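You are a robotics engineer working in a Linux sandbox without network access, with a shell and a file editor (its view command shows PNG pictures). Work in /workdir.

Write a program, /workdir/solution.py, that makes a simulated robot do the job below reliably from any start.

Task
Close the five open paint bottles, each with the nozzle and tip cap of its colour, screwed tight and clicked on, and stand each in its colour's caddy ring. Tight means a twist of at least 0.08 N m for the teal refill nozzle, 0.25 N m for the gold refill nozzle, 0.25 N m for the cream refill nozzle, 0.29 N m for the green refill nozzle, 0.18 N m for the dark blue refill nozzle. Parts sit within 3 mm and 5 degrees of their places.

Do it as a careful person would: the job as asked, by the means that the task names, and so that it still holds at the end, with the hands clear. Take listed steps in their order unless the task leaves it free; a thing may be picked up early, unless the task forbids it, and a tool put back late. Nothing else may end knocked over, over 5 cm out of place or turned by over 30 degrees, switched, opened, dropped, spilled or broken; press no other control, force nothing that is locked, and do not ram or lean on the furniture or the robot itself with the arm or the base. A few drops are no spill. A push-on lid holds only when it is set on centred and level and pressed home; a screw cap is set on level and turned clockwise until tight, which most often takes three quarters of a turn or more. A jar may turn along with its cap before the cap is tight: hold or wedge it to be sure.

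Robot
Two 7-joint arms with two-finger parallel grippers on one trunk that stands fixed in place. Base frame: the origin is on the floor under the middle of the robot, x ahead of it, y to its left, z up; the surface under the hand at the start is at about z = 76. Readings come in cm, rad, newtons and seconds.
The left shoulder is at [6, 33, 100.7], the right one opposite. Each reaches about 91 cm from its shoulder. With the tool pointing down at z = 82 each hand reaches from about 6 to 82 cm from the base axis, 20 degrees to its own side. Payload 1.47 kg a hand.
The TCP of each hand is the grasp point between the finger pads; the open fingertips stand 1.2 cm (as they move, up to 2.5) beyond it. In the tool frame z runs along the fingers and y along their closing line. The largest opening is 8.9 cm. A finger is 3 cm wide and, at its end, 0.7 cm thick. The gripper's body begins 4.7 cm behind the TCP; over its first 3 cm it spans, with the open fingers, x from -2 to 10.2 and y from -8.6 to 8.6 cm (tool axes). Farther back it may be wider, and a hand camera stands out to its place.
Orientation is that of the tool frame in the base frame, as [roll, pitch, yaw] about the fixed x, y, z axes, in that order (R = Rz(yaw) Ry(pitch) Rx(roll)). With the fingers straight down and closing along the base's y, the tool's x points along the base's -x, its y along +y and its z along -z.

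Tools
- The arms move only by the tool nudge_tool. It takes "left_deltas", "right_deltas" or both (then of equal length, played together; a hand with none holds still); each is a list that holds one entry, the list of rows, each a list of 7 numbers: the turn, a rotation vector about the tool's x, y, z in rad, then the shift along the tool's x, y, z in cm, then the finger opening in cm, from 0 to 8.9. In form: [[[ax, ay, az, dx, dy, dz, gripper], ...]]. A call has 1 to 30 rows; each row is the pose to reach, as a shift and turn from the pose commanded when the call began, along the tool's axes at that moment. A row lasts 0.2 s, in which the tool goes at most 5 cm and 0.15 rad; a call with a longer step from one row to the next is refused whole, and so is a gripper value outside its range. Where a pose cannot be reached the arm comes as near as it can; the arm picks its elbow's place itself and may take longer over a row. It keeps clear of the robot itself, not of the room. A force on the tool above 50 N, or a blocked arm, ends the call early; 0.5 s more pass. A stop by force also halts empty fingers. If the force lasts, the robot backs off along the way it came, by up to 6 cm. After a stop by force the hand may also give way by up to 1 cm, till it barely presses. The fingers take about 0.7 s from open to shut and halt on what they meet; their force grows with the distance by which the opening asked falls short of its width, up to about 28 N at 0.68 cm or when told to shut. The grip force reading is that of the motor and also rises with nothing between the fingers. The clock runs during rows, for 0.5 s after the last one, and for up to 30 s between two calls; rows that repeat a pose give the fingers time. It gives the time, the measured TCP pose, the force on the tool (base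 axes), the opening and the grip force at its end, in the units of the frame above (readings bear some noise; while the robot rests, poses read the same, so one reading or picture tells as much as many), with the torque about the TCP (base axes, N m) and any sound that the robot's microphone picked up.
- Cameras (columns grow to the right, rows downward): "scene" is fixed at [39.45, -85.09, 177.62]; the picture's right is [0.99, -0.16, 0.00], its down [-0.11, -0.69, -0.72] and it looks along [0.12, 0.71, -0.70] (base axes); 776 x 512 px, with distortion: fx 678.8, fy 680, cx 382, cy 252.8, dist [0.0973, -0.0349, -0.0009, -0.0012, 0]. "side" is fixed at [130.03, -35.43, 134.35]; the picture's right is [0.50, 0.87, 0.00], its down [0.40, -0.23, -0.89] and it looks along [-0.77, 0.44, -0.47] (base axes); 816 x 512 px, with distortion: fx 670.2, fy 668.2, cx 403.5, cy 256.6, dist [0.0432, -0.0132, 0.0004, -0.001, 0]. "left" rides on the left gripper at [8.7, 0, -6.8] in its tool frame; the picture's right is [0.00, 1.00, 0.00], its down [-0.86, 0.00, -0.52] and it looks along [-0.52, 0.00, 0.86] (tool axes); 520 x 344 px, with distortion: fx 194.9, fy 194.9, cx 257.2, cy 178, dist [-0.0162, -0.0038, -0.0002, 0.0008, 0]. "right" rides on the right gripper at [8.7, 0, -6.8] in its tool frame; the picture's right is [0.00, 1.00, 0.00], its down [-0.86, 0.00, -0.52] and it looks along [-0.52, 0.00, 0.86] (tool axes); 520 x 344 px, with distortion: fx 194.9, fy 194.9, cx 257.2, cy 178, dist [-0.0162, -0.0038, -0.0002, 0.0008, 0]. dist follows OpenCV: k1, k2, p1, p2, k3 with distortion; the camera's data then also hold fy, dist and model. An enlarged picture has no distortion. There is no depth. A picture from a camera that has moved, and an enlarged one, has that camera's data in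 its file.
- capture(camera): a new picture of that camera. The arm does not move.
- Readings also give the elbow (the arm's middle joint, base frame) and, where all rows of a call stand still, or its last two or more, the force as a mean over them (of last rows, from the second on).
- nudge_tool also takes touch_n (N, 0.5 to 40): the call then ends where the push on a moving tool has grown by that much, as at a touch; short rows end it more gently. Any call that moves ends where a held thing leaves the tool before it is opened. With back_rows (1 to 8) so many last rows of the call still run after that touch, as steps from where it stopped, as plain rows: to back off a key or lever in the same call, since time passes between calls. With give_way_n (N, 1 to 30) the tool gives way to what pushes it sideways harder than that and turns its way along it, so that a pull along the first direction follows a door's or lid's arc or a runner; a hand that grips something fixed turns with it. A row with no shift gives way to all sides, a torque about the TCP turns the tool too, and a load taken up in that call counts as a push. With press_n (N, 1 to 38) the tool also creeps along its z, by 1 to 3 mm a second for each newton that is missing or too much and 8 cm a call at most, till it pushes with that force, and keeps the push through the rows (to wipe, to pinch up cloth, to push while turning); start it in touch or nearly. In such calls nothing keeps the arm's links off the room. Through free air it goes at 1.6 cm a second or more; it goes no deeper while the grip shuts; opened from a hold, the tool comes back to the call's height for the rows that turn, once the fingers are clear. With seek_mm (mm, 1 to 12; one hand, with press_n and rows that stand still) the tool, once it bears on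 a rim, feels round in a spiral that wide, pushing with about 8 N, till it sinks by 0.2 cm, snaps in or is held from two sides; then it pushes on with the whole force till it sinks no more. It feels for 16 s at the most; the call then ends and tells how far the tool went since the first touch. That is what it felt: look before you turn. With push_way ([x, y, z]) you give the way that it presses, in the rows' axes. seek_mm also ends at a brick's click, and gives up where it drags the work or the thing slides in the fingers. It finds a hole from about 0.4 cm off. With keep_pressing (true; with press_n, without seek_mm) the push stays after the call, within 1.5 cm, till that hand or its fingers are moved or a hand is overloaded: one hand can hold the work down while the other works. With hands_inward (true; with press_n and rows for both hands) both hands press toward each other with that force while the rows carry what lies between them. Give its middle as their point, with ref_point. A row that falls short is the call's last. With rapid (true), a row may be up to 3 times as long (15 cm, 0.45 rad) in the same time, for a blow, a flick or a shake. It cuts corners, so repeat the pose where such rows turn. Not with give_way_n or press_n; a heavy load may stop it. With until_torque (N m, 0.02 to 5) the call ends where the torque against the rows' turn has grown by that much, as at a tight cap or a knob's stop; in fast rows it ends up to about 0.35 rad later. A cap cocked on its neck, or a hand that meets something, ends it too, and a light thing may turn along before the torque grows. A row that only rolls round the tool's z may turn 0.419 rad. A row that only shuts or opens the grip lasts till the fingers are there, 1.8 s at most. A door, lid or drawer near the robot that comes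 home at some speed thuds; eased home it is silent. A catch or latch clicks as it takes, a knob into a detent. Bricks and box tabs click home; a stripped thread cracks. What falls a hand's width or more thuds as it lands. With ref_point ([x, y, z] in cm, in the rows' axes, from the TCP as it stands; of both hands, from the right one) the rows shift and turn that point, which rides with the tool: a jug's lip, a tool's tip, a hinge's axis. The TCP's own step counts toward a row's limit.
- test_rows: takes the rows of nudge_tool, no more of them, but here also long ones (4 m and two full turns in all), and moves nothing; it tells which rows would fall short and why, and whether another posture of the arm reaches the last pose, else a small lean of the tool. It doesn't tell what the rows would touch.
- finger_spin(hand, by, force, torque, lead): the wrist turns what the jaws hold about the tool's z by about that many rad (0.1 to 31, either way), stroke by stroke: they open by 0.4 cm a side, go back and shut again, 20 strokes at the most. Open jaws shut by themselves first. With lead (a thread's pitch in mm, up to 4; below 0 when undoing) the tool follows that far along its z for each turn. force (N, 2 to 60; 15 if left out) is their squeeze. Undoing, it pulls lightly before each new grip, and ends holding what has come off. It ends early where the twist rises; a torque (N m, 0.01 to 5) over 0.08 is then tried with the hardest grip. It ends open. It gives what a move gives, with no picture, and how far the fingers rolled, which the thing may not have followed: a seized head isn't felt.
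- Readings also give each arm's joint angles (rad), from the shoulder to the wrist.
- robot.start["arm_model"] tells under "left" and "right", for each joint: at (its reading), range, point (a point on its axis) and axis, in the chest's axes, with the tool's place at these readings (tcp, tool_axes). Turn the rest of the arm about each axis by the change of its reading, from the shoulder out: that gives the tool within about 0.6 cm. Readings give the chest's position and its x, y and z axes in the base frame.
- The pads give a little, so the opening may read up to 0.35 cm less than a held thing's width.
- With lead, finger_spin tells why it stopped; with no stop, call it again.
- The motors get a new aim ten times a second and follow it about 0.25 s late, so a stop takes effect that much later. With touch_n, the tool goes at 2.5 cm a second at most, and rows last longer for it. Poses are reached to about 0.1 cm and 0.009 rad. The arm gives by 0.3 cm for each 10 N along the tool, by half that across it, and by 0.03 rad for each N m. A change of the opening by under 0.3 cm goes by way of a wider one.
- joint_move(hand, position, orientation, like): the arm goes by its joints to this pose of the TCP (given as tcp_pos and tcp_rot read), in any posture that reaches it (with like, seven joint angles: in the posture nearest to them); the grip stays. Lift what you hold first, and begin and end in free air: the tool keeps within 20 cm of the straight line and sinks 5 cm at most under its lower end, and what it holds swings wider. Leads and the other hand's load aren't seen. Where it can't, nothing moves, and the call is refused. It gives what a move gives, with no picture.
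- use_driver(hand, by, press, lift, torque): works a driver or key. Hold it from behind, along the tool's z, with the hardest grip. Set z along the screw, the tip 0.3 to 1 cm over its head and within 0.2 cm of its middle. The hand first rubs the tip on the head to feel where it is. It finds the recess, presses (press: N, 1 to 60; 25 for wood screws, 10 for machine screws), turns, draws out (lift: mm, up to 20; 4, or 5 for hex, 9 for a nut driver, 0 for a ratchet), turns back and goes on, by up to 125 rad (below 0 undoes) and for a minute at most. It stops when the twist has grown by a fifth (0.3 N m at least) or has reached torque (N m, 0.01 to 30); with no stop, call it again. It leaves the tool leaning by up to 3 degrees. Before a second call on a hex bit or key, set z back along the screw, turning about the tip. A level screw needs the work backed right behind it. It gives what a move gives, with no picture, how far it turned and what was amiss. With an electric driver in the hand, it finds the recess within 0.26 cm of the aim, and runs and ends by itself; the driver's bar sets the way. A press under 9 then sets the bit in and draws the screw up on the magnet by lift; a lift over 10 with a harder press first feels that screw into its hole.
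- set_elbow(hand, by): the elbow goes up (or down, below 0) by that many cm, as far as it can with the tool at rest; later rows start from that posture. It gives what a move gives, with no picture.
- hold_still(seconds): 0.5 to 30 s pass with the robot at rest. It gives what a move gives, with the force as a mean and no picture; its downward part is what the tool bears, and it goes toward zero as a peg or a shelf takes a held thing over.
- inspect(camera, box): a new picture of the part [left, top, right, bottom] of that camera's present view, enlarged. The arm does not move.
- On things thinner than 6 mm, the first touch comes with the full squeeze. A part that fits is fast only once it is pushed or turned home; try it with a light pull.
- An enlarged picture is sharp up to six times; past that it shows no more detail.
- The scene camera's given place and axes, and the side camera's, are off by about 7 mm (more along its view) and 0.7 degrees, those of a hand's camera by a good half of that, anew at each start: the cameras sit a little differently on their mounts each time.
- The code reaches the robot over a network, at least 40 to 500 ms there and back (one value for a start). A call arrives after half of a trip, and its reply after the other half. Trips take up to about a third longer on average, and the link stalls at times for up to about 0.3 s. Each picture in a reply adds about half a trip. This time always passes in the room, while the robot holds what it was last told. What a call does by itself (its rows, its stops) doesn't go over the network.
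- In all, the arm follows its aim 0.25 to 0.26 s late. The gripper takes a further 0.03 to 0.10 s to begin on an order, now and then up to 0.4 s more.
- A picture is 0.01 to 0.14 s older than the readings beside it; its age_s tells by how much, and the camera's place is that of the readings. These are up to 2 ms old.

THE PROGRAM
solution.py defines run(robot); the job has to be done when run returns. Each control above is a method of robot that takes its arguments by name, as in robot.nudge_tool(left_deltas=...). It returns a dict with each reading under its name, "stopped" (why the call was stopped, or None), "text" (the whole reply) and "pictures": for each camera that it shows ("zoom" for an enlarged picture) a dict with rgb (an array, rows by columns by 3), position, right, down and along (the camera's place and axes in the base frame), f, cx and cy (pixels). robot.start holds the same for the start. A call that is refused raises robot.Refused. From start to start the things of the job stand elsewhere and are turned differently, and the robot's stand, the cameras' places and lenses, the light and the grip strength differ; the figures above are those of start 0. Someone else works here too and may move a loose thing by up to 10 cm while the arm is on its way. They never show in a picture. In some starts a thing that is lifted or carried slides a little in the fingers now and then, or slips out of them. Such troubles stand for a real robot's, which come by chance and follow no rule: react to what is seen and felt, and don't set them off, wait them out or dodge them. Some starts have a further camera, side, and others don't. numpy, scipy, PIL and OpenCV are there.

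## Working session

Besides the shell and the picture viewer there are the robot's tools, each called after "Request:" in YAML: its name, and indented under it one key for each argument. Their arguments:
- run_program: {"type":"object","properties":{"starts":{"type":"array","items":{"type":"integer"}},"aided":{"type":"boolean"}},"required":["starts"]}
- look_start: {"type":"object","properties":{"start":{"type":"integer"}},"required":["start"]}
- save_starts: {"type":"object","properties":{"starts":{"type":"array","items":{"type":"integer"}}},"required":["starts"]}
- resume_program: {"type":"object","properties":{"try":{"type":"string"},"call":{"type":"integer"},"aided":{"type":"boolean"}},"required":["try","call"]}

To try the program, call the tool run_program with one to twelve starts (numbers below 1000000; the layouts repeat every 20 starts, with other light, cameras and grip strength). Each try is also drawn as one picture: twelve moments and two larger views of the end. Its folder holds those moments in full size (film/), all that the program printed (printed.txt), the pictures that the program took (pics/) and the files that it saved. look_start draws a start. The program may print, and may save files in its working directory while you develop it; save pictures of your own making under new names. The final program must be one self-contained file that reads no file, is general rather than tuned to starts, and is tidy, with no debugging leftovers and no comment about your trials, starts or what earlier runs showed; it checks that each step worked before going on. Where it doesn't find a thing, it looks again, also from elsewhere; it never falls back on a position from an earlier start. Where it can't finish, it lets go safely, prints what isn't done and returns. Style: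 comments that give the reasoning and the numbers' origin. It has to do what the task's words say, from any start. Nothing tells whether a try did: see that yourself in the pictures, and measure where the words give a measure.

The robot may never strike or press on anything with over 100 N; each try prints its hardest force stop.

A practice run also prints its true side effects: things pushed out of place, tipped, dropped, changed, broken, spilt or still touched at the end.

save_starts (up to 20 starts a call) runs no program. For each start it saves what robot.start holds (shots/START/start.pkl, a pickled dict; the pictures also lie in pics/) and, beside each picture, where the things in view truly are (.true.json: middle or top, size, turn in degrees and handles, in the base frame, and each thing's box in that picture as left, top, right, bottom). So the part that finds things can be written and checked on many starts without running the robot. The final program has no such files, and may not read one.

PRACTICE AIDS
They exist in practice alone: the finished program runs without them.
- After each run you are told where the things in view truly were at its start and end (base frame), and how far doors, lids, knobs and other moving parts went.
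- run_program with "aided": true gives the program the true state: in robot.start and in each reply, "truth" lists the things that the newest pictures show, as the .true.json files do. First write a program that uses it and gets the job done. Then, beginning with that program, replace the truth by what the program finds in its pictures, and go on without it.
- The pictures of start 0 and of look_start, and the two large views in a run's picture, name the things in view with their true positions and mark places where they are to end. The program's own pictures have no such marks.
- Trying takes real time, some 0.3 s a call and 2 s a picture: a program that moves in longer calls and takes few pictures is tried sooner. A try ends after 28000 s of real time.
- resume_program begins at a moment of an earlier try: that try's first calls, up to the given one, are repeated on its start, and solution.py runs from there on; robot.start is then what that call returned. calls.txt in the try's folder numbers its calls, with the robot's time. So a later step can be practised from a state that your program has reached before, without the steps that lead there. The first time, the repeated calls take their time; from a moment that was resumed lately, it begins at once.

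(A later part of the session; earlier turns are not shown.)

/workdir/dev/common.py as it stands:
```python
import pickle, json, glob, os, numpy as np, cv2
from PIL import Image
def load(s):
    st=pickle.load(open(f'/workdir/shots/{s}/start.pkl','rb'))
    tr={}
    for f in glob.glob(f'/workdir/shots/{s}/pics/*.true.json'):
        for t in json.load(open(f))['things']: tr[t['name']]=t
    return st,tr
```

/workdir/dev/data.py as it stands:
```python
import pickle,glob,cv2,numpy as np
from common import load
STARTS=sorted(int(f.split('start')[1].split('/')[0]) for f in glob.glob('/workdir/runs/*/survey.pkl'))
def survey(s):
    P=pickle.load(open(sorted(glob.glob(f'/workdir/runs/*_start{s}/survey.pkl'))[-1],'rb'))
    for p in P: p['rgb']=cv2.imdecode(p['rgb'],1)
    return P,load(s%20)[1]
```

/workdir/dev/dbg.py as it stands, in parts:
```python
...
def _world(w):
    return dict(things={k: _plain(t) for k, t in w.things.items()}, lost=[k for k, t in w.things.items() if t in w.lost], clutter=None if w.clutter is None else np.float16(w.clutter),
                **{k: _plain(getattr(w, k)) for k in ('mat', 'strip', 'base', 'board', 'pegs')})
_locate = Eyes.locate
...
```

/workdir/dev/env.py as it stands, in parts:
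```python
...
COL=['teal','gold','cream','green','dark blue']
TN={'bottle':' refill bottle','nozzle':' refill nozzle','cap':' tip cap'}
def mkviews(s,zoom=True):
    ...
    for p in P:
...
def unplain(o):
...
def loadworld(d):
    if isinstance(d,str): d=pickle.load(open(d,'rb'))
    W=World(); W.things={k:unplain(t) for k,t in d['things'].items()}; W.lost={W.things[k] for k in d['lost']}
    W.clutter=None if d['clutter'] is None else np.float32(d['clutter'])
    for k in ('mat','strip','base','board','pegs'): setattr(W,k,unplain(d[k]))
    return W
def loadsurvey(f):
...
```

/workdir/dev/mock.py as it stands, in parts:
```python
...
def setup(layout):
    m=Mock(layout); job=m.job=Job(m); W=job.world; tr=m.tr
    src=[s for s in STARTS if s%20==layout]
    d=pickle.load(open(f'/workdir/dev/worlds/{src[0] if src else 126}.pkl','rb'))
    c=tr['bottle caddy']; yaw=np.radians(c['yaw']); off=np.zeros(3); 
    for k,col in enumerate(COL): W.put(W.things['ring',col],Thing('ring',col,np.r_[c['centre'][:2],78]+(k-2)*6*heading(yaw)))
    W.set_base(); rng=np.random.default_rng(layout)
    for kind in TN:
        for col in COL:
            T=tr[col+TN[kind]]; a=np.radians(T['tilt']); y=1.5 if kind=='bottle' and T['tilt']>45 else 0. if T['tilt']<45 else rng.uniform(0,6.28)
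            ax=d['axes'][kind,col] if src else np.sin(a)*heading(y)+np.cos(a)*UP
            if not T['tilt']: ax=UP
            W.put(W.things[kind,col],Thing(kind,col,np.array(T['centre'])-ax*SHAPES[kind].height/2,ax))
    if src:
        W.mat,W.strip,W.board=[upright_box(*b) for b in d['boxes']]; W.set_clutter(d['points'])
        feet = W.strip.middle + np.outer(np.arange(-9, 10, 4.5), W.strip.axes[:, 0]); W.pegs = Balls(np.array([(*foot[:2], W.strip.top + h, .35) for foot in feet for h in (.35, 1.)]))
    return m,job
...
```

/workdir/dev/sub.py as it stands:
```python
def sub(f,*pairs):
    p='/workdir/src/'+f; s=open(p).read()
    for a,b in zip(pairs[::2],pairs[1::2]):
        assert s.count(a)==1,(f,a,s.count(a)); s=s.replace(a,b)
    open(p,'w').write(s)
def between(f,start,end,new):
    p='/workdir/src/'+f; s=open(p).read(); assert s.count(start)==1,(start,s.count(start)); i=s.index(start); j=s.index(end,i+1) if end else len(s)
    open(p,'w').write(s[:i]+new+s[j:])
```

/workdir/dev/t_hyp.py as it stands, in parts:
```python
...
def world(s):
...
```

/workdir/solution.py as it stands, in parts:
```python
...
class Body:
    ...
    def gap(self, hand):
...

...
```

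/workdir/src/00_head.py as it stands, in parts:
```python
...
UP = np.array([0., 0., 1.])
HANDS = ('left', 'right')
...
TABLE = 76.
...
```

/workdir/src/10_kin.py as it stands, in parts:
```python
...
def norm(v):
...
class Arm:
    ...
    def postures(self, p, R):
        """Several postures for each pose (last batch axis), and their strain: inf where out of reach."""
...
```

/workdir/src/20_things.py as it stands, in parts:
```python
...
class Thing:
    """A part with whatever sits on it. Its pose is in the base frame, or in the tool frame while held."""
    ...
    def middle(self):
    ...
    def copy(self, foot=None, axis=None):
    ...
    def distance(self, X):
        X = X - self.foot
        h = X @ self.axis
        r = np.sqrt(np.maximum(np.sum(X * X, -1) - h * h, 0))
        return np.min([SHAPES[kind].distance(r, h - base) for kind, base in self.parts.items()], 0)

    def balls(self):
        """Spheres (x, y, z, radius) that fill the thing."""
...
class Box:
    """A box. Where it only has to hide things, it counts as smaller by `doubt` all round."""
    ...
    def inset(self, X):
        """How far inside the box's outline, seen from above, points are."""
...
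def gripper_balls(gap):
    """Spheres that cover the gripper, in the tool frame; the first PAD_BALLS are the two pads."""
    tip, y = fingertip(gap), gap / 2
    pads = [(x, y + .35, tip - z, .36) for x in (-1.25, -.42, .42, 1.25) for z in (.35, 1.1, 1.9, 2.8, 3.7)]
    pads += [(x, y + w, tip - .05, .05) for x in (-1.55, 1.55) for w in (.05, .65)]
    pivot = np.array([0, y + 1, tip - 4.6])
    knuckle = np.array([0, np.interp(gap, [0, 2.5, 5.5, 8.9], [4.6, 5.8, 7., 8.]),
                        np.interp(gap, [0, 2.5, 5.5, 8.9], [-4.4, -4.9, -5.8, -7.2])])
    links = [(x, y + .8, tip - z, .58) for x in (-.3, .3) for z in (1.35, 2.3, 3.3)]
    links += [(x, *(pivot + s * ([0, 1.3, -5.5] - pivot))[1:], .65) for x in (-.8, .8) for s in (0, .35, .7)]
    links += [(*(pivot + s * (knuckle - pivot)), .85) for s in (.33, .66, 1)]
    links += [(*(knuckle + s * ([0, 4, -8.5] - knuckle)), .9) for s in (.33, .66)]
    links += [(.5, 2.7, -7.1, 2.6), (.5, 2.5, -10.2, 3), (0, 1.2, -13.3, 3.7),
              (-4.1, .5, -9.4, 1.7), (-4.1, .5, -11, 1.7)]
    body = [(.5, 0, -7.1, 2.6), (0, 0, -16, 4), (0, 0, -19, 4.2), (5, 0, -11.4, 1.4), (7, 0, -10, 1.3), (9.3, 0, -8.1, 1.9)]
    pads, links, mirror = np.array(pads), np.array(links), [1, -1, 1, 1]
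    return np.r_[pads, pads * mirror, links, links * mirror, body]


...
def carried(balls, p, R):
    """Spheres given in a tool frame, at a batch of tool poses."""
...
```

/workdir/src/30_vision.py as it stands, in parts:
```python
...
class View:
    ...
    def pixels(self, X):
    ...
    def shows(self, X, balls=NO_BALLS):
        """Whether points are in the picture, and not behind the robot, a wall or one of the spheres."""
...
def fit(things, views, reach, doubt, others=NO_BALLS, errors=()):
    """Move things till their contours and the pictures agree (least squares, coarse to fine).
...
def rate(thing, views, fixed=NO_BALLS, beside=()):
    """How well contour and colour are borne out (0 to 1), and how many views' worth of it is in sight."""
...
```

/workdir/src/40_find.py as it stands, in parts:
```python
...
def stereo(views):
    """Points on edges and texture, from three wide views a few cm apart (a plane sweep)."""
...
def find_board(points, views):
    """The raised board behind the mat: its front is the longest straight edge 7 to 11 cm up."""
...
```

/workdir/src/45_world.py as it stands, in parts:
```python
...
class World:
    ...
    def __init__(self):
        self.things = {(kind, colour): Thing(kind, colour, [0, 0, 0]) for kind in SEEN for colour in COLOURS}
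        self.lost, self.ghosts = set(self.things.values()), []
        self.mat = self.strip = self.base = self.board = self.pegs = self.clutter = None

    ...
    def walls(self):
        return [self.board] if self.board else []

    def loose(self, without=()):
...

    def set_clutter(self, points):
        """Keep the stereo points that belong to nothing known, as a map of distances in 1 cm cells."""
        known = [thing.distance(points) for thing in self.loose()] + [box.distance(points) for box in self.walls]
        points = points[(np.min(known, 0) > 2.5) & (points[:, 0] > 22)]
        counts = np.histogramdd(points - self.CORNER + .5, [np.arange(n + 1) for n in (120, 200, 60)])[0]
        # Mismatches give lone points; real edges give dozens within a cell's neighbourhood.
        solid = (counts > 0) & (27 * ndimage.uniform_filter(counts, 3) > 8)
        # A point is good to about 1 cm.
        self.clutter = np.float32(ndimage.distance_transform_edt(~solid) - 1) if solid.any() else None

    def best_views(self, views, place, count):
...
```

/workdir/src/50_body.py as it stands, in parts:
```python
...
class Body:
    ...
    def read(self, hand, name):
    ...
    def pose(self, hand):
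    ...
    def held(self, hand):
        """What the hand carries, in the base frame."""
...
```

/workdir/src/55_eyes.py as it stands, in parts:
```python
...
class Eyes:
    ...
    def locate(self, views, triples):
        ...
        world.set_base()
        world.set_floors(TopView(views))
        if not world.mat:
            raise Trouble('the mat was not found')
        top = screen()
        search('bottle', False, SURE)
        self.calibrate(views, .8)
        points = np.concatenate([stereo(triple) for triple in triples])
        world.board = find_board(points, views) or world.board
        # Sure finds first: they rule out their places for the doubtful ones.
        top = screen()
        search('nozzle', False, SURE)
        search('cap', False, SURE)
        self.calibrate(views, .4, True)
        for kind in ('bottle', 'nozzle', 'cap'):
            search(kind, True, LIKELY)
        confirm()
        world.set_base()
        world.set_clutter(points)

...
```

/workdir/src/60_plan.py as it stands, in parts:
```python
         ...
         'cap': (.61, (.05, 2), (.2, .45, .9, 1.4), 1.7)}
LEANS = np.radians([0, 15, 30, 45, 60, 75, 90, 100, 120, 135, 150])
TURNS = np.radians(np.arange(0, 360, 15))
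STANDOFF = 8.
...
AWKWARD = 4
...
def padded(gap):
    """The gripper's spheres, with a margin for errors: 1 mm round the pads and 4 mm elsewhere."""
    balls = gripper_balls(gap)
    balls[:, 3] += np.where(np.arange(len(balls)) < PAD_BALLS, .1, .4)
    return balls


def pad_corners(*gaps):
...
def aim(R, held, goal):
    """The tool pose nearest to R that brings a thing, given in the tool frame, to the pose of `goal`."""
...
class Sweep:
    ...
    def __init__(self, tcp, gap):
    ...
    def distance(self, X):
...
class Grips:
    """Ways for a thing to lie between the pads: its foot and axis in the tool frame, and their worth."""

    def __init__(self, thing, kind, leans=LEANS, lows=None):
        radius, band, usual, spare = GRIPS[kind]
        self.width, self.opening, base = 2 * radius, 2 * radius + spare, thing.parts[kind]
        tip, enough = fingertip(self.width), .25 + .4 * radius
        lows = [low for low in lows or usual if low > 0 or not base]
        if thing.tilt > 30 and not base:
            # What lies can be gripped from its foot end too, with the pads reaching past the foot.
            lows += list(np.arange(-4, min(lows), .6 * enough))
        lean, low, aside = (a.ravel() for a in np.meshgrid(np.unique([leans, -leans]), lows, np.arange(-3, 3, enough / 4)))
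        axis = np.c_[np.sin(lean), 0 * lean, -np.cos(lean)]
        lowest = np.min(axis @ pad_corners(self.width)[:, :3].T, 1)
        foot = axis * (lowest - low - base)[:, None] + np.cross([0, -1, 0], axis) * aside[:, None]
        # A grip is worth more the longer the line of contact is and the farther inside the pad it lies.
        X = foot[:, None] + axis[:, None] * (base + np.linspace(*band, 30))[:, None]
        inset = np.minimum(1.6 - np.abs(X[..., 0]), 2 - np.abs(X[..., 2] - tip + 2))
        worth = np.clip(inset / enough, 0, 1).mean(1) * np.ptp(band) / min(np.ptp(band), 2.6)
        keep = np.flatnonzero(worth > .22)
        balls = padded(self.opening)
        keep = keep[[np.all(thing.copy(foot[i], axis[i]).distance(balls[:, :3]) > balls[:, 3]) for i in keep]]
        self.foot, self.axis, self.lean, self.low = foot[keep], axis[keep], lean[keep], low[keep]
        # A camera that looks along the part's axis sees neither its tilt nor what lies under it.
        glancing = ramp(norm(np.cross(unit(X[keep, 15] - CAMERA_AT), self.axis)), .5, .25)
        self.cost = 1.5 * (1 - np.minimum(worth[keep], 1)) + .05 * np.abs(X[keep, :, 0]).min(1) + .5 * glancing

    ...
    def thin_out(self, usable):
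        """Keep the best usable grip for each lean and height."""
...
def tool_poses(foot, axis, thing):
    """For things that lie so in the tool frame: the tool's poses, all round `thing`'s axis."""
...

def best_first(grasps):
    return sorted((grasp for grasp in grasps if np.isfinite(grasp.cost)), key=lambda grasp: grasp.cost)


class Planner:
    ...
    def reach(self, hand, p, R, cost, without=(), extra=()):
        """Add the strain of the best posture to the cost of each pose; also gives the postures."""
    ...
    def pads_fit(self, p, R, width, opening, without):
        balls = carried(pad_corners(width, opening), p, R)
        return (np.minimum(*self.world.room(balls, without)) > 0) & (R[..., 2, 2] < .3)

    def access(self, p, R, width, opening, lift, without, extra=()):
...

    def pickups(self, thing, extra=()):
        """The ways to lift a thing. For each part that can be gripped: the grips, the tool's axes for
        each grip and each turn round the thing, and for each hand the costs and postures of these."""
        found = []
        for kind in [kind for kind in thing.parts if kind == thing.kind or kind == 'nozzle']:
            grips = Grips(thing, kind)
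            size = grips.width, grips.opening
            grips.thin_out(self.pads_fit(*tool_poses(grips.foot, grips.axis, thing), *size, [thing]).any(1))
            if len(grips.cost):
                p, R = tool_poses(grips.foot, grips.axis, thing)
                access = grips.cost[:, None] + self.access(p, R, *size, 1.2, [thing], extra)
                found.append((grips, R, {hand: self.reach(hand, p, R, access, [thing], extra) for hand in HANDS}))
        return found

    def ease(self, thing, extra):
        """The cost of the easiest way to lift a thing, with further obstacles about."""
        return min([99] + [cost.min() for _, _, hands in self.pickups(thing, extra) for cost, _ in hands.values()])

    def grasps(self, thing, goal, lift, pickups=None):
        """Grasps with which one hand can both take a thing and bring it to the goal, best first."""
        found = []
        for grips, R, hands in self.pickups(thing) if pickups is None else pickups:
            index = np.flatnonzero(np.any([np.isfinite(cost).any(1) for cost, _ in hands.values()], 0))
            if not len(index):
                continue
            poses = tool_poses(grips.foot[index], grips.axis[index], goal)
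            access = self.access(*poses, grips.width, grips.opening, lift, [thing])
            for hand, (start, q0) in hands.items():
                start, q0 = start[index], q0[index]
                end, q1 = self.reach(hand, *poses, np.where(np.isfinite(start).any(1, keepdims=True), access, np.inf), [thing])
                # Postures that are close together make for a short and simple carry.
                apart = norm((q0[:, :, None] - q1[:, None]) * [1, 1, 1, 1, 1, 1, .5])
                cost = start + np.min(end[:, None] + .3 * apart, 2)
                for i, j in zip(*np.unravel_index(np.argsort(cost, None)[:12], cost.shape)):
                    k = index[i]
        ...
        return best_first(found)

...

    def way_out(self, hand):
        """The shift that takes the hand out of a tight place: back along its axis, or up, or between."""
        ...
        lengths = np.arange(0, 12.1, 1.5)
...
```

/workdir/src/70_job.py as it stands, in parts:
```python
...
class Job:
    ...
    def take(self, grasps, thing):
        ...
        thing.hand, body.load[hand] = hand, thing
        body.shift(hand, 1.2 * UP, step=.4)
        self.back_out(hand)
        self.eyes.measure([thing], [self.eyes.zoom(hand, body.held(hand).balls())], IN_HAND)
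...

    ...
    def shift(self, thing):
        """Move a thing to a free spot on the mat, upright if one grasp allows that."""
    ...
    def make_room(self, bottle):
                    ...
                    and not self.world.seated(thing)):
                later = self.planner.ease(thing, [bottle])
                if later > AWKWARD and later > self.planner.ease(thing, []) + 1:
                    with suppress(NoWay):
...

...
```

View /tmp/a.png

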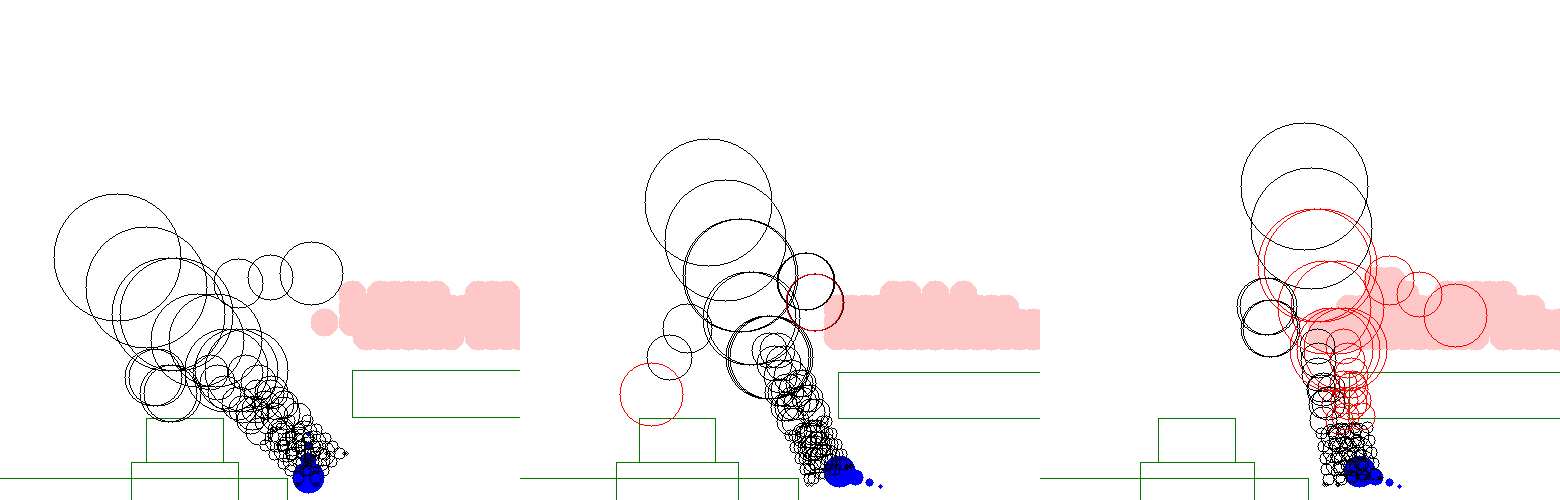

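```bash
cd /workdir; python - <<'EOF'
import sys; sys.path.insert(0,'dev')
from data import *
for l in (1,3,12):
    st,tr=load(l)
    print(l,[ (k,v['centre'],v.get('size'),v.get('yaw'),v.get('tilt')) for k,v in tr.items() if 'refill' not in k and 'tip cap' not in k][:12])
    print([ (k,v['centre'],v.get('yaw'),v.get('tilt')) for k,v in tr.items() if 'nozzle' in k and v['centre'][0]>68])
EOF
python - <<'EOF'
import sys; sys.path.insert(0,'/workdir/dev')
from data import *
# distribution of parts behind the caddy / far
for l in range(20):
    st,tr=load(l); c=tr['bottle caddy']['centre']
    far=[(k.split()[0][:2]+k.split()[-1][0].upper(),round(v['centre'][0]-c[0],1),round(v['centre'][1]-c[1],1),v['tilt']) for k,v in tr.items() if ('refill' in k or 'tip cap' in k) and v['centre'][0]>c[0]-7]
    print(l,c[:2],round(tr['bottle caddy']['yaw']),far)
EOF
```

```text
1 [('bottle caddy', [63.0, 5.0, 79.0], [31.0, 7.6, 4.4], -90.0, 0)]
[('gold refill nozzle', [71.8, 7.2, 78.1], 86.0, 0)]
3 [('bottle caddy', [68.6, 10.9, 79.0], [31.0, 7.6, 4.4], -92.0, 0)]
[('gold refill nozzle', [73.1, -16.9, 78.9], -103.0, 0), ('cream refill nozzle', [81.3, 3.5, 76.9], -111.0, 111)]
12 [('bottle caddy', [64.1, -5.2, 79.0], [31.0, 7.6, 4.4], -91.0, 0)]
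[('cream refill nozzle', [76.8, -11.2, 76.9], -84.0, 111)]
0 [69.4, 15.6] 105 [('goB', -4.9, 37.4, 0), ('crB', 2.9, 21.4, 0), ('goN', -3.5, -32.7, 0), ('crN', 2.7, -28.7, 0)]
1 [63.0, 5.0] -90 [('goB', 2.0, 44.2, 90), ('crB', 6.4, 30.9, 0), ('goN', 8.8, 2.2, 0), ('crN', -3.7, -32.1, 0)]
2 [66.5, 11.0] 99 [('goB', 3.4, 36.2, 0), ('crB', -3.6, 37.5, 0), ('goN', 9.2, -26.8, 111), ('crN', -3.1, -25.7, 0)]
3 [68.6, 10.9] -92 [('goB', 3.7, 33.6, 0), ('crB', -2.6, 22.1, 0), ('goN', 4.5, -27.8, 0), ('crN', 12.7, -7.4, 111)]
4 [73.0, 15.0] -90 [('goB', 3.8, 29.3, 0), ('crB', 9.1, 11.6, 11), ('grB', -4.8, 32.3, 0), ('goN', -4.7, -40.4, 0), ('crN', 4.3, -33.9, 0)]
5 [62.2, 6.1] -90 [('goB', 5.9, 33.7, 0), ('crB', 3.9, 25.3, 0), ('grB', -6.4, 35.3, 0), ('goN', 4.0, -37.0, 0), ('crN', -0.7, -19.9, 0), ('grN', -6.4, -7.2, 0)]
6 [67.3, -4.0] -89 [('goB', -1.7, 27.0, 0), ('crB', 6.0, 32.9, 0), ('goN', -2.6, -24.9, 0), ('crN', -4.3, -36.2, 0)]
7 [62.6, -6.2] -88 [('goB', 4.3, 35.7, 0), ('crB', 3.4, 24.7, 0), ('goN', -1.7, -27.1, 0), ('crN', 2.4, -37.5, 0)]
8 [63.0, -5.0] -90 [('goB', -3.3, 36.4, 0), ('crB', 4.4, 29.0, 0), ('goN', -0.7, -43.9, 111), ('crN', 2.7, -24.8, 0), ('daC', -6.4, -32.2, 0)]
9 [73.0, 5.0] -90 [('goB', -5.4, 35.3, 0), ('crB', 2.5, 20.6, 0), ('goN', 3.0, -19.6, 0), ('crN', 0.4, -24.7, 0), ('grC', -4.5, -31.6, 0)]
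10 [67.8, -9.3] -85 [('goB', 3.9, 32.0, 0), ('crB', 2.9, 40.3, 0), ('goN', 0.3, -33.9, 0), ('crN', 3.4, -28.1, 0)]
11 [70.1, -2.6] 86 [('goB', -5.9, 39.2, 0), ('crB', 3.7, 19.6, 0), ('goN', -4.7, -35.1, 0), ('crN', -6.0, -28.7, 0)]
12 [64.1, -5.2] -91 [('goB', 1.2, 36.1, 0), ('crB', 5.2, 28.9, 0), ('goN', 1.2, -28.1, 0), ('crN', 12.7, -6.0, 111)]
13 [63.0, 5.0] -90 [('goB', -3.0, 33.9, 0), ('crB', 4.9, 26.6, 0), ('teN', -6.1, -25.8, 0), ('goN', 2.6, -18.6, 0), ('crN', 2.9, -35.2, 0)]
14 [73.8, -1.4] 89 [('goB', -4.1, 30.9, 0), ('crB', -5.1, 45.6, 90), ('goN', -6.8, -42.2, 111), ('crN', -4.7, -31.1, 0)]
15 [68.0, 0.0] -90 [('goB', 8.9, 26.3, 16), ('crB', -3.3, 31.0, 0), ('goN', 6.9, -27.5, 0), ('crN', -1.1, -20.4, 0), ('grN', -4.6, -33.5, 0)]
16 [58.0, 10.0] -90 [('goB', 2.9, 22.5, 0), ('crB', 8.9, 31.2, 17), ('goN', -4.9, -31.1, 0), ('crN', -1.3, -37.1, 0), ('grN', -6.5, -44.2, 0), ('daC', -5.6, -24.3, 0)]
17 [62.6, 4.1] -91 [('goB', 1.2, 37.7, 0), ('crB', -4.5, 22.1, 0), ('goN', 4.6, -20.0, 0), ('crN', 8.1, -31.1, 20), ('grN', -6.6, -24.1, 0), ('daN', -6.6, -37.7, 0)]
18 [63.8, 10.4] -89 [('goB', 0.2, 46.7, 90), ('crB', -1.2, 30.7, 0), ('goN', -6.1, -34.9, 0), ('crN', 5.9, -22.6, 0), ('crC', -6.8, -24.6, 0)]
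19 [67.2, 17.3] 90 [('goB', 4.9, 35.1, 0), ('crB', 6.7, 20.9, 0), ('goN', 8.6, -31.0, 0), ('crN', 7.3, -22.3, 0), ('daN', -6.4, -32.9, 0)]
```

```bash
cd /workdir; export OMP_NUM_THREADS=1 OPENBLAS_NUM_THREADS=1; cat dev/data.py; cat > /tmp/t4.py <<'EOF'
exec(open('/workdir/dev/env.py').read())
rows=[]
for s,key in ((121,('gold','nozzle')),(123,('cream','nozzle')),(132,('cream','nozzle'))):
    V,M,tr=mkviews(s); c=np.array(tr[key[0]+TN[key[1]]]['centre']); X=c+[0,0,5]
    V=[v for v in V if v.shows(np.array([X,c])).all()]; V.sort(key=lambda v:norm(v.origin-X)); print(s,[v.origin.round() for v in V[:6]])
    ims=[]
    for v in [V[0],V[1],V[3]]:
        z=45*.5/(v.f/norm(v.origin-X)); im=cv2.resize(v.rgb,None,fx=z,fy=z,interpolation=cv2.INTER_CUBIC); ims.append(cv2.getRectSubPix(im,(520,380),tuple(map(float,v.pixels(X)*z))))
    rows.append(np.hstack(ims))
cv2.imwrite('/tmp/a.png',np.vstack(rows)[...,::-1])
EOF
python /tmp/t4.py
```

```text
import pickle,glob,cv2,numpy as np
from common import load
STARTS=sorted(int(f.split('start')[1].split('/')[0]) for f in glob.glob('/workdir/runs/*/survey.pkl'))
def survey(s):
    P=pickle.load(open(sorted(glob.glob(f'/workdir/runs/*_start{s}/survey.pkl'))[-1],'rb'))
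    for p in P: p['rgb']=cv2.imdecode(p['rgb'],1)
    return P,load(s%20)[1]
121 [array([ 68.,   4., 119.]), array([ 68.,   4., 119.]), array([ 68.,  -4., 119.]), array([ 69.,  40., 119.]), array([ 36.,   9., 122.]), array([ 36.,   9., 122.])]
123 [array([ 67.,   4., 119.]), array([ 68.,   4., 119.]), array([ 68.,  -4., 119.]), array([ 68.,  -4., 119.]), array([ 68.,  40., 119.]), array([ 69., -40., 119.])]
132 [array([ 67.,  -4., 119.]), array([ 67.,  -4., 119.]), array([ 68., -40., 119.]), array([ 50., -35., 122.]), array([ 36.,  -9., 122.]), array([ 36.,  -9., 122.])]
```

View /tmp/a.png

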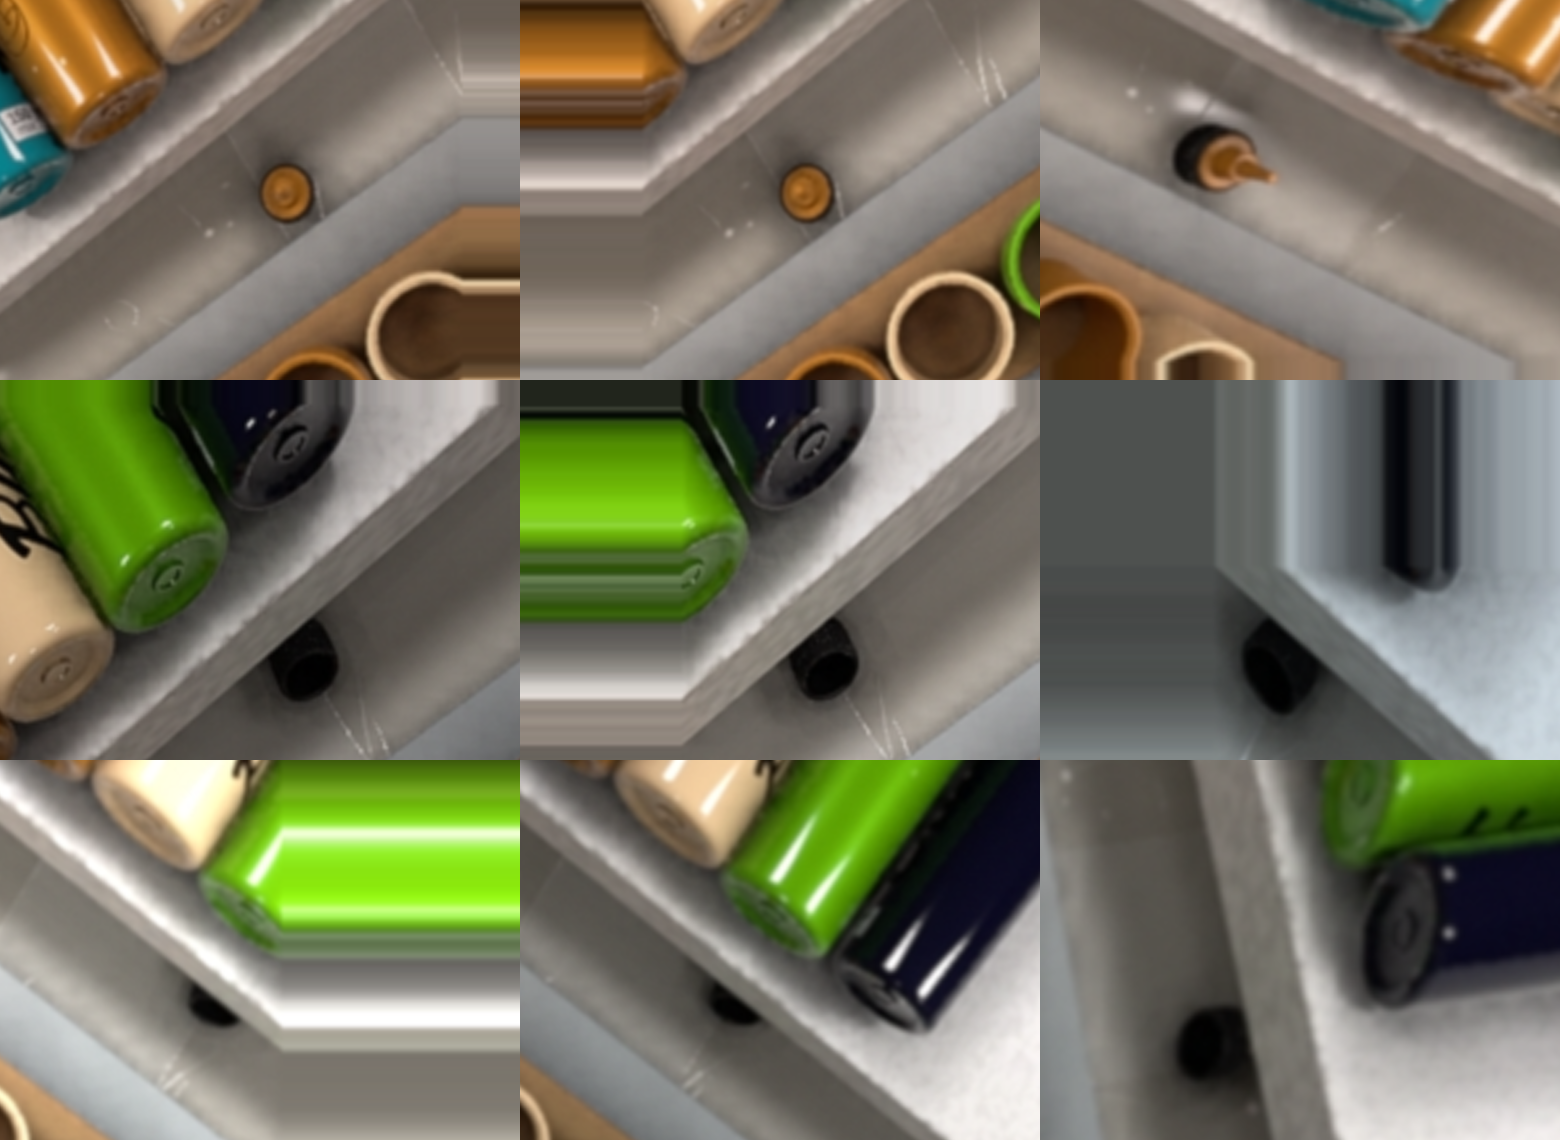

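```bash
cd /workdir; export OMP_NUM_THREADS=1 OPENBLAS_NUM_THREADS=1; cat > /tmp/t4.py <<'EOF'
__name__='x'; exec(open('/workdir/dev/mock.py').read())
for run in ('013_start0','013_start9','013_start11'):
    E,V,T,tr=loadsurvey(glob.glob(f'/workdir/runs/{run}/survey83.pkl')[0]); d=pickle.load(open(f'/workdir/runs/{run}/world83.pkl','rb')); W=loadworld(d)
    for m,v in zip((E.mounts['left'],E.mounts['right']),d['mounts']): m.value=v
    pts=np.concatenate([stereo(t) for t in T]); B=W.board; on=pts[(B.inset(pts)>-1)&(pts[:,2]>B.top+1.5)]; loc=(on-B.middle)@B.axes
    print(run,'front %.2f top %.2f'%(B.middle[0]-15,B.top),len(on),'x',np.percentile(loc[:,0]+15,[1,5,50,95,99]),'y',np.percentile(on[:,1],[1,5,50,95,99]),'z',np.percentile(on[:,2]-B.top,[50,75,90,99]),'half',B.half,'mid',B.middle)
    for v in V: v.walls=[]
    ym=np.mean(np.percentile(on[:,1],[2,98]))
    for c in COL:
        best=[]
        for y in ym+np.arange(-12,13,1.5):
            t=Thing('bottle',c,[B.middle[0]-14,y,B.top+2.2],[1,0,0]); vs=W.best_views(V,t.middle+3*UP,6); fit([t],vs,1.2,[1.5,1.5,.3,.02,.02,.1]); best.append((rate(t,vs)[0],t))
        s,t=max(best,key=lambda a:a[0]); print('  ',c,'%.2f'%s,t.foot-[B.middle[0]-15,0,B.top],t.axis)
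EOF
python /tmp/t4.py
```

```text
Traceback (most recent call last):
  File "/tmp/t4.py", line 3, in <module>
    E,V,T,tr=loadsurvey(glob.glob(f'/workdir/runs/{run}/survey83.pkl')[0]); d=pickle.load(open(f'/workdir/runs/{run}/world83.pkl','rb')); W=loadworld(d)
                        ~~~~~~~~~~~~~~~~~~~~~~~~~~~~~~~~~~~~~~~~~~~~~~^^^
IndexError: list index out of range
```

```bash
cd /workdir; export OMP_NUM_THREADS=1 OPENBLAS_NUM_THREADS=1; ls runs/013*/survey*; sed -i "s#survey83.pkl')\[0\])#survey8?.pkl')[0])#; s#open(f'/workdir/runs/{run}/world83.pkl','rb')#open(glob.glob(f'/workdir/runs/{run}/world8?.pkl')[0],'rb')#" /tmp/t4.py; python /tmp/t4.py
```

```text
runs/013_start0/survey82.pkl
runs/013_start11/survey404.pkl
runs/013_start11/survey83.pkl
runs/013_start9/survey267.pkl
runs/013_start9/survey83.pkl
013_start0 front 79.80 top 84.57 5024 x [-0.35  0.82  5.94 14.59 16.68] y [-45.26 -38.91  13.36  25.67  26.95] z [3.72 4.24 4.6  5.17] half [15.   56.11  1.65] mid [94.8   6.05 82.92]
   teal 0.00 [-0.04 -4.11  2.17] [ 1. -0. -0.]
   gold 0.00 [-0.04 -4.11  2.17] [ 1. -0. -0.]
   cream 0.01 [-0.08 -4.55  2.21] [ 1.  0. -0.]
   green 0.00 [-0.04 -4.11  2.17] [ 1. -0. -0.]
   dark blue 0.00 [-0.04 -4.09  2.17] [ 1. -0. -0.]
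013_start9 front 84.83 top 84.55 2857 x [-0.65  0.81  4.11 13.77 16.82] y [-56.08  -6.36   6.81  15.27  16.63] z [3.51 4.05 4.29 4.66] half [15.   55.79  1.65] mid [99.83 -2.32 82.9 ]
   teal 0.00 [ 1.44 -3.5   2.26] [ 1.   -0.04  0.01]
   gold 0.00 [ 1.45 -4.04  2.29] [ 1. -0.  0.]
   cream 0.00 [ 1.45 -4.04  2.29] [ 1. -0.  0.]
   green 0.01 [ 1.41 -3.51  2.25] [ 1.   -0.04  0.01]
   dark blue 0.37 [ 2.19 -3.61  2.25] [ 1.    0.   -0.02]
013_start11 front 79.95 top 84.41 5842 x [-0.57  0.42  5.66 15.42 17.33] y [-55.49 -10.83  -0.56  10.95  11.86] z [3.5  4.07 4.45 5.09] half [15.   55.6   1.65] mid [94.95 -7.92 82.76]
   teal 0.01 [ 1.4  -3.85  2.55] [ 1. -0. -0.]
   gold 0.01 [ 1.45 -3.79  2.5 ] [ 1. -0.  0.]
   cream 0.01 [ 0.89 -3.18  2.98] [ 1.   -0.1  -0.01]
   green 0.49 [ 1.34 -3.9   2.64] [ 1.   -0.01  0.  ]
   dark blue 0.33 [ 1.68 -8.7   2.42] [ 1.   -0.03  0.01]
```

```bash
cd /workdir; export OMP_NUM_THREADS=1 OPENBLAS_NUM_THREADS=1; cat > /tmp/ed7.py <<'EOF'
exec(open('/workdir/dev/sub.py').read())
sub('45_world.py', 'self.board = self.pegs', 'self.board = self.samples = self.pegs', '''        return [self.board] if self.board else []
''', '''        return [box for box in (self.board, self.samples) if box]
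''', '''    def set_clutter(self, points):''', '''    def set_samples(self, points):
        """Five finished bottles lie side by side on the board, 1 cm or more behind its edge. A box of
        their size leaves the hand more room at that edge than the scattered stereo points would."""
        board = self.board
        on = points[(board.inset(points) > 1) & (np.abs(points[:, 2] - board.top - 3.5) < 1.5)]
        if len(on) > 300:
            across = np.median((on - board.middle) @ board.axes[:, 1])
            self.samples = Box(board.middle + board.axes @ [-5, across, board.half[2] + 2.25], board.axes, (18, 27, 4.5), .25)

    def set_clutter(self, points):''')
sub('55_eyes.py', '''        world.board = find_board(points, views) or world.board
''', '''        world.board = find_board(points, views) or world.board
        if world.board:
            world.set_samples(points)
''')
sub('60_plan.py', '''1 mm round the pads and 4 mm elsewhere."""''', '''1 mm round the pads and 2.5 mm elsewhere."""''', "PAD_BALLS, .1, .4)", "PAD_BALLS, .1, .25)",
'''    def __init__(self, thing, kind, leans=LEANS, lows=None):''', '''    def __init__(self, thing, kind, leans, lows=None):''',
'''list(np.arange(-4, min(lows), .6 * enough))''', '''list(np.arange(-4.2, min(lows), enough * 7 / len(leans) ** .9))''',
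'''LEANS = np.radians([0, 15, 30, 45, 60, 75, 90, 100, 120, 135, 150])
''', '''LEANS, FINE_LEANS = np.radians([0, 15, 30, 45, 60, 75, 90, 100, 120, 135, 150]), np.radians(np.arange(0, 163, 6))
''')
sub('60_plan.py', "enough * 7 / len(leans) ** .9", "enough * 7 / len(leans)")
between('60_plan.py', '    def pickups(', '    def grasps(', '''    def pickups(self, thing, extra=()):
        """The ways to lift a thing. For each part that can be gripped: the grips, the tool's axes for
        each grip and each turn round the thing, and for each hand the costs and postures of these.
        In a cramped place the grips are tried in finer steps, and the hand need hardly rise."""
        for leans, lift in ((LEANS, 1.2), (FINE_LEANS, .3)):
            found = []
            for kind in [kind for kind in thing.parts if kind == thing.kind or kind == 'nozzle']:
                grips = Grips(thing, kind, leans)
                size = grips.width, grips.opening
                grips.thin_out(self.pads_fit(*tool_poses(grips.foot, grips.axis, thing), *size, [thing]).any(1))
                if len(grips.cost):
                    p, R = tool_poses(grips.foot, grips.axis, thing)
                    access = grips.cost[:, None] + self.access(p, R, *size, lift, [thing], extra)
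                    found.append((grips, R, {hand: self.reach(hand, p, R, access, [thing], extra) for hand in HANDS}))
            if ease(found) < AWKWARD - 1:
                break
        return found

''')
sub('60_plan.py', '''def best_first(grasps):''', '''def ease(pickups):
    """The cost of the easiest of the ways to lift a thing."""
    return min([99] + [cost.min() for _, _, hands in pickups for cost, _ in hands.values()])


def best_first(grasps):''', '''    def way_out(self, hand):''', '''    def headroom(self, hand):
        """How far the hand can rise: from 3 mm up to 1.2 cm, which lifts a part over the mat's edge."""
        (p, R), lifts = self.body.pose(hand), np.linspace(0, 1.2, 5)
        room = self.world.room(carried(padded(self.body.gap(hand)), p + np.outer(lifts, UP), R))[1]
        return max(.3, lifts[np.minimum.accumulate(room) >= min(room[0], 0)].max())

    def way_out(self, hand):''')
sub('70_job.py', '''        body.shift(hand, 1.2 * UP, step=.4)
''', '''        body.shift(hand, self.planner.headroom(hand) * UP, step=.4)
''', '''                later = self.planner.ease(thing, [bottle])
                if later > AWKWARD and later > self.planner.ease(thing, []) + 1:''', '''                later = ease(self.planner.pickups(thing, [bottle]))
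                if later > AWKWARD - 1 and later > ease(self.planner.pickups(thing)) + .5:''')
sub('20_things.py', "(9.3, 0, -8.1, 1.9)", "(9.3, 0, -8.1, 1.8)")
EOF
python /tmp/ed7.py
python - <<'EOF'
s=open('/workdir/dev/mock.py').read()
s=s.replace("W.set_clutter(d['points'])","W.set_samples(d['points']); W.set_clutter(d['points'])")
open('/workdir/dev/mock.py','w').write(s)
for f in ('dbg','env'):
    s=open(f'/workdir/dev/{f}.py').read()
    s=s.replace("for k in ('mat', 'strip', 'base', 'board', 'pegs')","for k in ('mat', 'strip', 'base', 'board', 'pegs', 'samples')").replace("for k in ('mat','strip','base','board','pegs'): setattr(W,k,unplain(d[k]))","for k in ('mat','strip','base','board','pegs','samples'): setattr(W,k,unplain(d.get(k)))")
    open(f'/workdir/dev/{f}.py','w').write(s)
EOF
cat > /tmp/t3.py <<'EOF'
__name__='x'; exec(open('/workdir/dev/mock.py').read())
ims=[]
for l,key in ((1,('nozzle','gold')),(3,('nozzle','cream')),(12,('nozzle','cream'))):
    m,job=setup(l); W=job.world; t=W.things[key]; t0=time.time(); pk=job.planner.pickups(t); t1=time.time()
    g=job.planner.grasps(t,t,.3,pk); print(l,t,t.foot,t.axis,'%.1f %.1f'%(t1-t0,time.time()-t1),'ease %.1f'%ease(pk),[(x.hand,round(x.cost,1),round(np.degrees(np.arctan2(x.held.axis[0],-x.held.axis[2]))),round(np.degrees(np.arccos(-x.R[2,2])))) for x in g[:6]])
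    if not g: continue
    p,R=aim(g[0].R,g[0].held,t); B=carried(padded(g[0].opening),p,R); print(W.room(B,[t]))
    im=np.full((500,520,3),255,np.uint8); f=lambda X:(int((X[0]-t.foot[0]+20)*20),int(490-(X[2]-76)*20))
    c=np.argwhere(W.clutter<-.5)+W.CORNER
    for x in c[np.abs(c[:,1]-t.foot[1])<9]: cv2.circle(im,f(x),20,(200,200,255),-1)
    for b in W.walls+W.floors:
        h=np.abs(b.axes[0])@b.half; cv2.rectangle(im,f(b.middle-[h,0,b.half[2]]),f(b.middle+[h,0,b.half[2]]),(0,120,0),1)
    r=W.things['ring','cream']; cv2.rectangle(im,f(r.foot-[2.74,0,0]),f(r.foot+[2.74,0,3.12]),(0,120,0),1)
    for b in t.balls(): cv2.circle(im,f(b),int(b[3]*20),(255,0,0),-1)
    rr=np.minimum(*W.room(B[:,None],[t]))
    for b,x in zip(B,rr): cv2.circle(im,f(b),int(b[3]*20),(0,0,255) if x<0.15 else (0,0,0),1)
    ims.append(im)
cv2.imwrite('/tmp/a.png',np.hstack(ims))
EOF
timeout 400 python /tmp/t3.py | sed 's/np.float64//g'
```

```text
1 gold nozzle [71.8  7.2 76. ] [0. 0. 1.] 0.4 0.0 ease 2.1 [('left', (3.3), -15, 15), ('left', (3.5), -15, 15), ('left', (4.6), 45, 45), ('right', (5.4), 45, 45), ('right', (8.2), -15, 15)]
((0.278613975856544), (0.27891467389363744))
3 cream nozzle [79.34  3.61 77.66] [ 0.93 -0.05 -0.36] 48.5 0.0 ease 3.4 [('left', (5.5), -132, 21), ('left', (5.6), -132, 21), ('left', (5.6), -132, 21), ('left', (6.2), 144, 33), ('left', (6.3), -132, 21), ('right', (8.9), 144, 33)]
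((0.14255635623449336), (0.2901627371338029))
12 cream nozzle [ 74.87 -11.56  77.63] [ 0.92  0.17 -0.35] 72.8 0.0 ease 99.0 []
```

```bash
cd /workdir; export OMP_NUM_THREADS=1 OPENBLAS_NUM_THREADS=1; cat > /tmp/ed8.py <<'EOF'
exec(open('/workdir/dev/sub.py').read())
sub('20_things.py', '''        h = X @ self.axis
        r = np.sqrt(np.maximum(np.sum(X * X, -1) - h * h, 0))''', '''        h = np.einsum('...i,...i', X, self.axis)
        r = np.sqrt(np.maximum(np.einsum('...i,...i', X, X) - h * h, 0))''')
sub('60_plan.py', '''        keep = keep[[np.all(thing.copy(foot[i], axis[i]).distance(balls[:, :3]) > balls[:, 3]) for i in keep]]
''', '''        keep = keep[np.all(thing.copy(foot[keep, None], axis[keep, None]).distance(balls[:, :3]) > balls[:, 3], 1)]
''', '''        balls = carried(pad_corners(width, opening), p, R)
        return (np.minimum(*self.world.room(balls, without)) > 0) & (R[..., 2, 2] < .3)
''', '''        corners = pad_corners(width, opening)
        fit = (R[..., 2, 2] < .3) & (p[..., 2] + np.min(R[..., 2, :] @ corners[:, :3].T, -1) > TABLE)
        fit[fit] = np.minimum(*self.world.room(carried(corners, p[fit], R[fit]), without)) > 0
        return fit
''')
EOF
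python /tmp/ed8.py
cat > /tmp/t5.py <<'EOF'
__name__='x'; exec(open('/workdir/dev/mock.py').read())
import cProfile,pstats
m,job=setup(12); W=job.world; t=W.things['nozzle','cream']; P=job.planner
pr=cProfile.Profile(); pr.enable(); pk=P.pickups(t); pr.disable(); pstats.Stats(pr).sort_stats('tottime').print_stats(5)
grips=pk[0][0]; size=grips.width,grips.opening; p,R=tool_poses(grips.foot,grips.axis,t)
ok=P.pads_fit(p,R,*size,[t]); acc=P.access(p,R,*size,.3,[t]); print(len(grips.cost),ok.sum(),np.isfinite(acc).sum())
fl,rest=np.zeros((2,)+ok.shape); fl[ok],rest[ok]=W.room(carried(padded(size[1]),p[ok],R[ok]),[t]); sc=np.where(ok,np.minimum(rest,fl+1),-9)
for k in np.argsort(-sc,None)[:6]:
    i,j=np.unravel_index(k,sc.shape); q,st=job.body.arms['right'].postures(p[i,j],R[i,j]); q2,st2=job.body.arms['left'].postures(p[i,j],R[i,j])
    B=carried(padded(size[1]),p[i,j],R[i,j]); rr=W.room(B[:,None],[t])[1]
    print('  lean %.0f low %.1f cost %.1f dip %.0f floor %.2f rest %.2f acc %.1f'%(np.degrees(grips.lean[i]),grips.low[i],grips.cost[i],np.degrees(np.arccos(-R[i,j,2,2])),fl[i,j],rest[i,j],acc[i,j]),'strain',st.min().round(1),st2.min().round(1),[(padded(size[1])[b].round(1).tolist(),B[b,:3].round(1).tolist(),rr[b].round(2)) for b in np.argsort(rr)[:2]])
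EOF
python /tmp/t5.py | sed 's/np.float64//g' | cut -c1-250
```

```text
         10596 function calls in 4.179 seconds

   Ordered by: internal time
   List reduced from 189 to 5 due to restriction <5>

   ncalls  tottime  percall  cumtime  percall filename:lineno(function)
       18    2.646    0.147    2.923    0.162 /workdir/src/20_things.py:32(distance)
       18    0.361    0.020    3.439    0.191 /workdir/src/20_things.py:110(distance)
      172    0.238    0.001    0.238    0.001 {method 'reduce' of 'numpy.ufunc' objects}
       36    0.150    0.004    0.150    0.004 {built-in method numpy._core._multiarray_umath.c_einsum}


627 663 0
  lean -138 low -3.8 cost 1.6 dip 28 floor 0.13 rest -1.02 acc inf strain 0.0 inf [([0.5, -2.7, -7.1, 2.8], [70.5, -15.1, 85.1], (-1.02)), ([9.3, 0.0, -8.1, 2.0], [61.9, -14.0, 81.9], (-0.93))]
  lean -132 low -4.0 cost 1.7 dip 22 floor 0.24 rest -1.61 acc inf strain 0.0 inf [([0.5, -2.7, -7.1, 2.8], [71.0, -15.0, 85.5], (-1.61)), ([0.5, -2.5, -10.2, 3.2], [69.8, -15.1, 88.4], (-1.25))]
  lean 138 low -3.8 cost 1.2 dip 28 floor 0.22 rest -1.61 acc inf strain 0.0 inf [([0.5, 2.7, -7.1, 2.8], [71.4, -15.0, 85.7], (-1.61)), ([0.5, 2.5, -10.2, 3.2], [70.0, -15.0, 88.4], (-1.25))]
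  lean -108 low -3.1 cost 1.0 dip 2 floor 0.86 rest -2.23 acc inf strain inf inf [([-4.1, -0.5, -9.4, 2.0], [78.9, -11.3, 88.6], (-2.23)), ([-4.1, 0.5, -9.4, 2.0], [78.7, -10.3, 88.6], (-2.23))]
  lean -114 low -1.9 cost 0.3 dip 4 floor 0.40 rest -2.24 acc inf strain 1.6 inf [([-4.1, -0.5, -9.4, 2.0], [79.1, -11.3, 88.6], (-2.24)), ([-4.1, 0.5, -9.4, 2.0], [78.9, -10.3, 88.6], (-2.24))]
  lean -120 low -1.0 cost 1.3 dip 10 floor 0.27 rest -2.29 acc inf strain 1.0 inf [([0.5, -2.7, -7.1, 2.8], [75.5, -14.2, 85.9], (-2.29)), ([0.0, -5.4, -4.3, 1.1], [76.9, -16.6, 83.2], (-2.24))]
```

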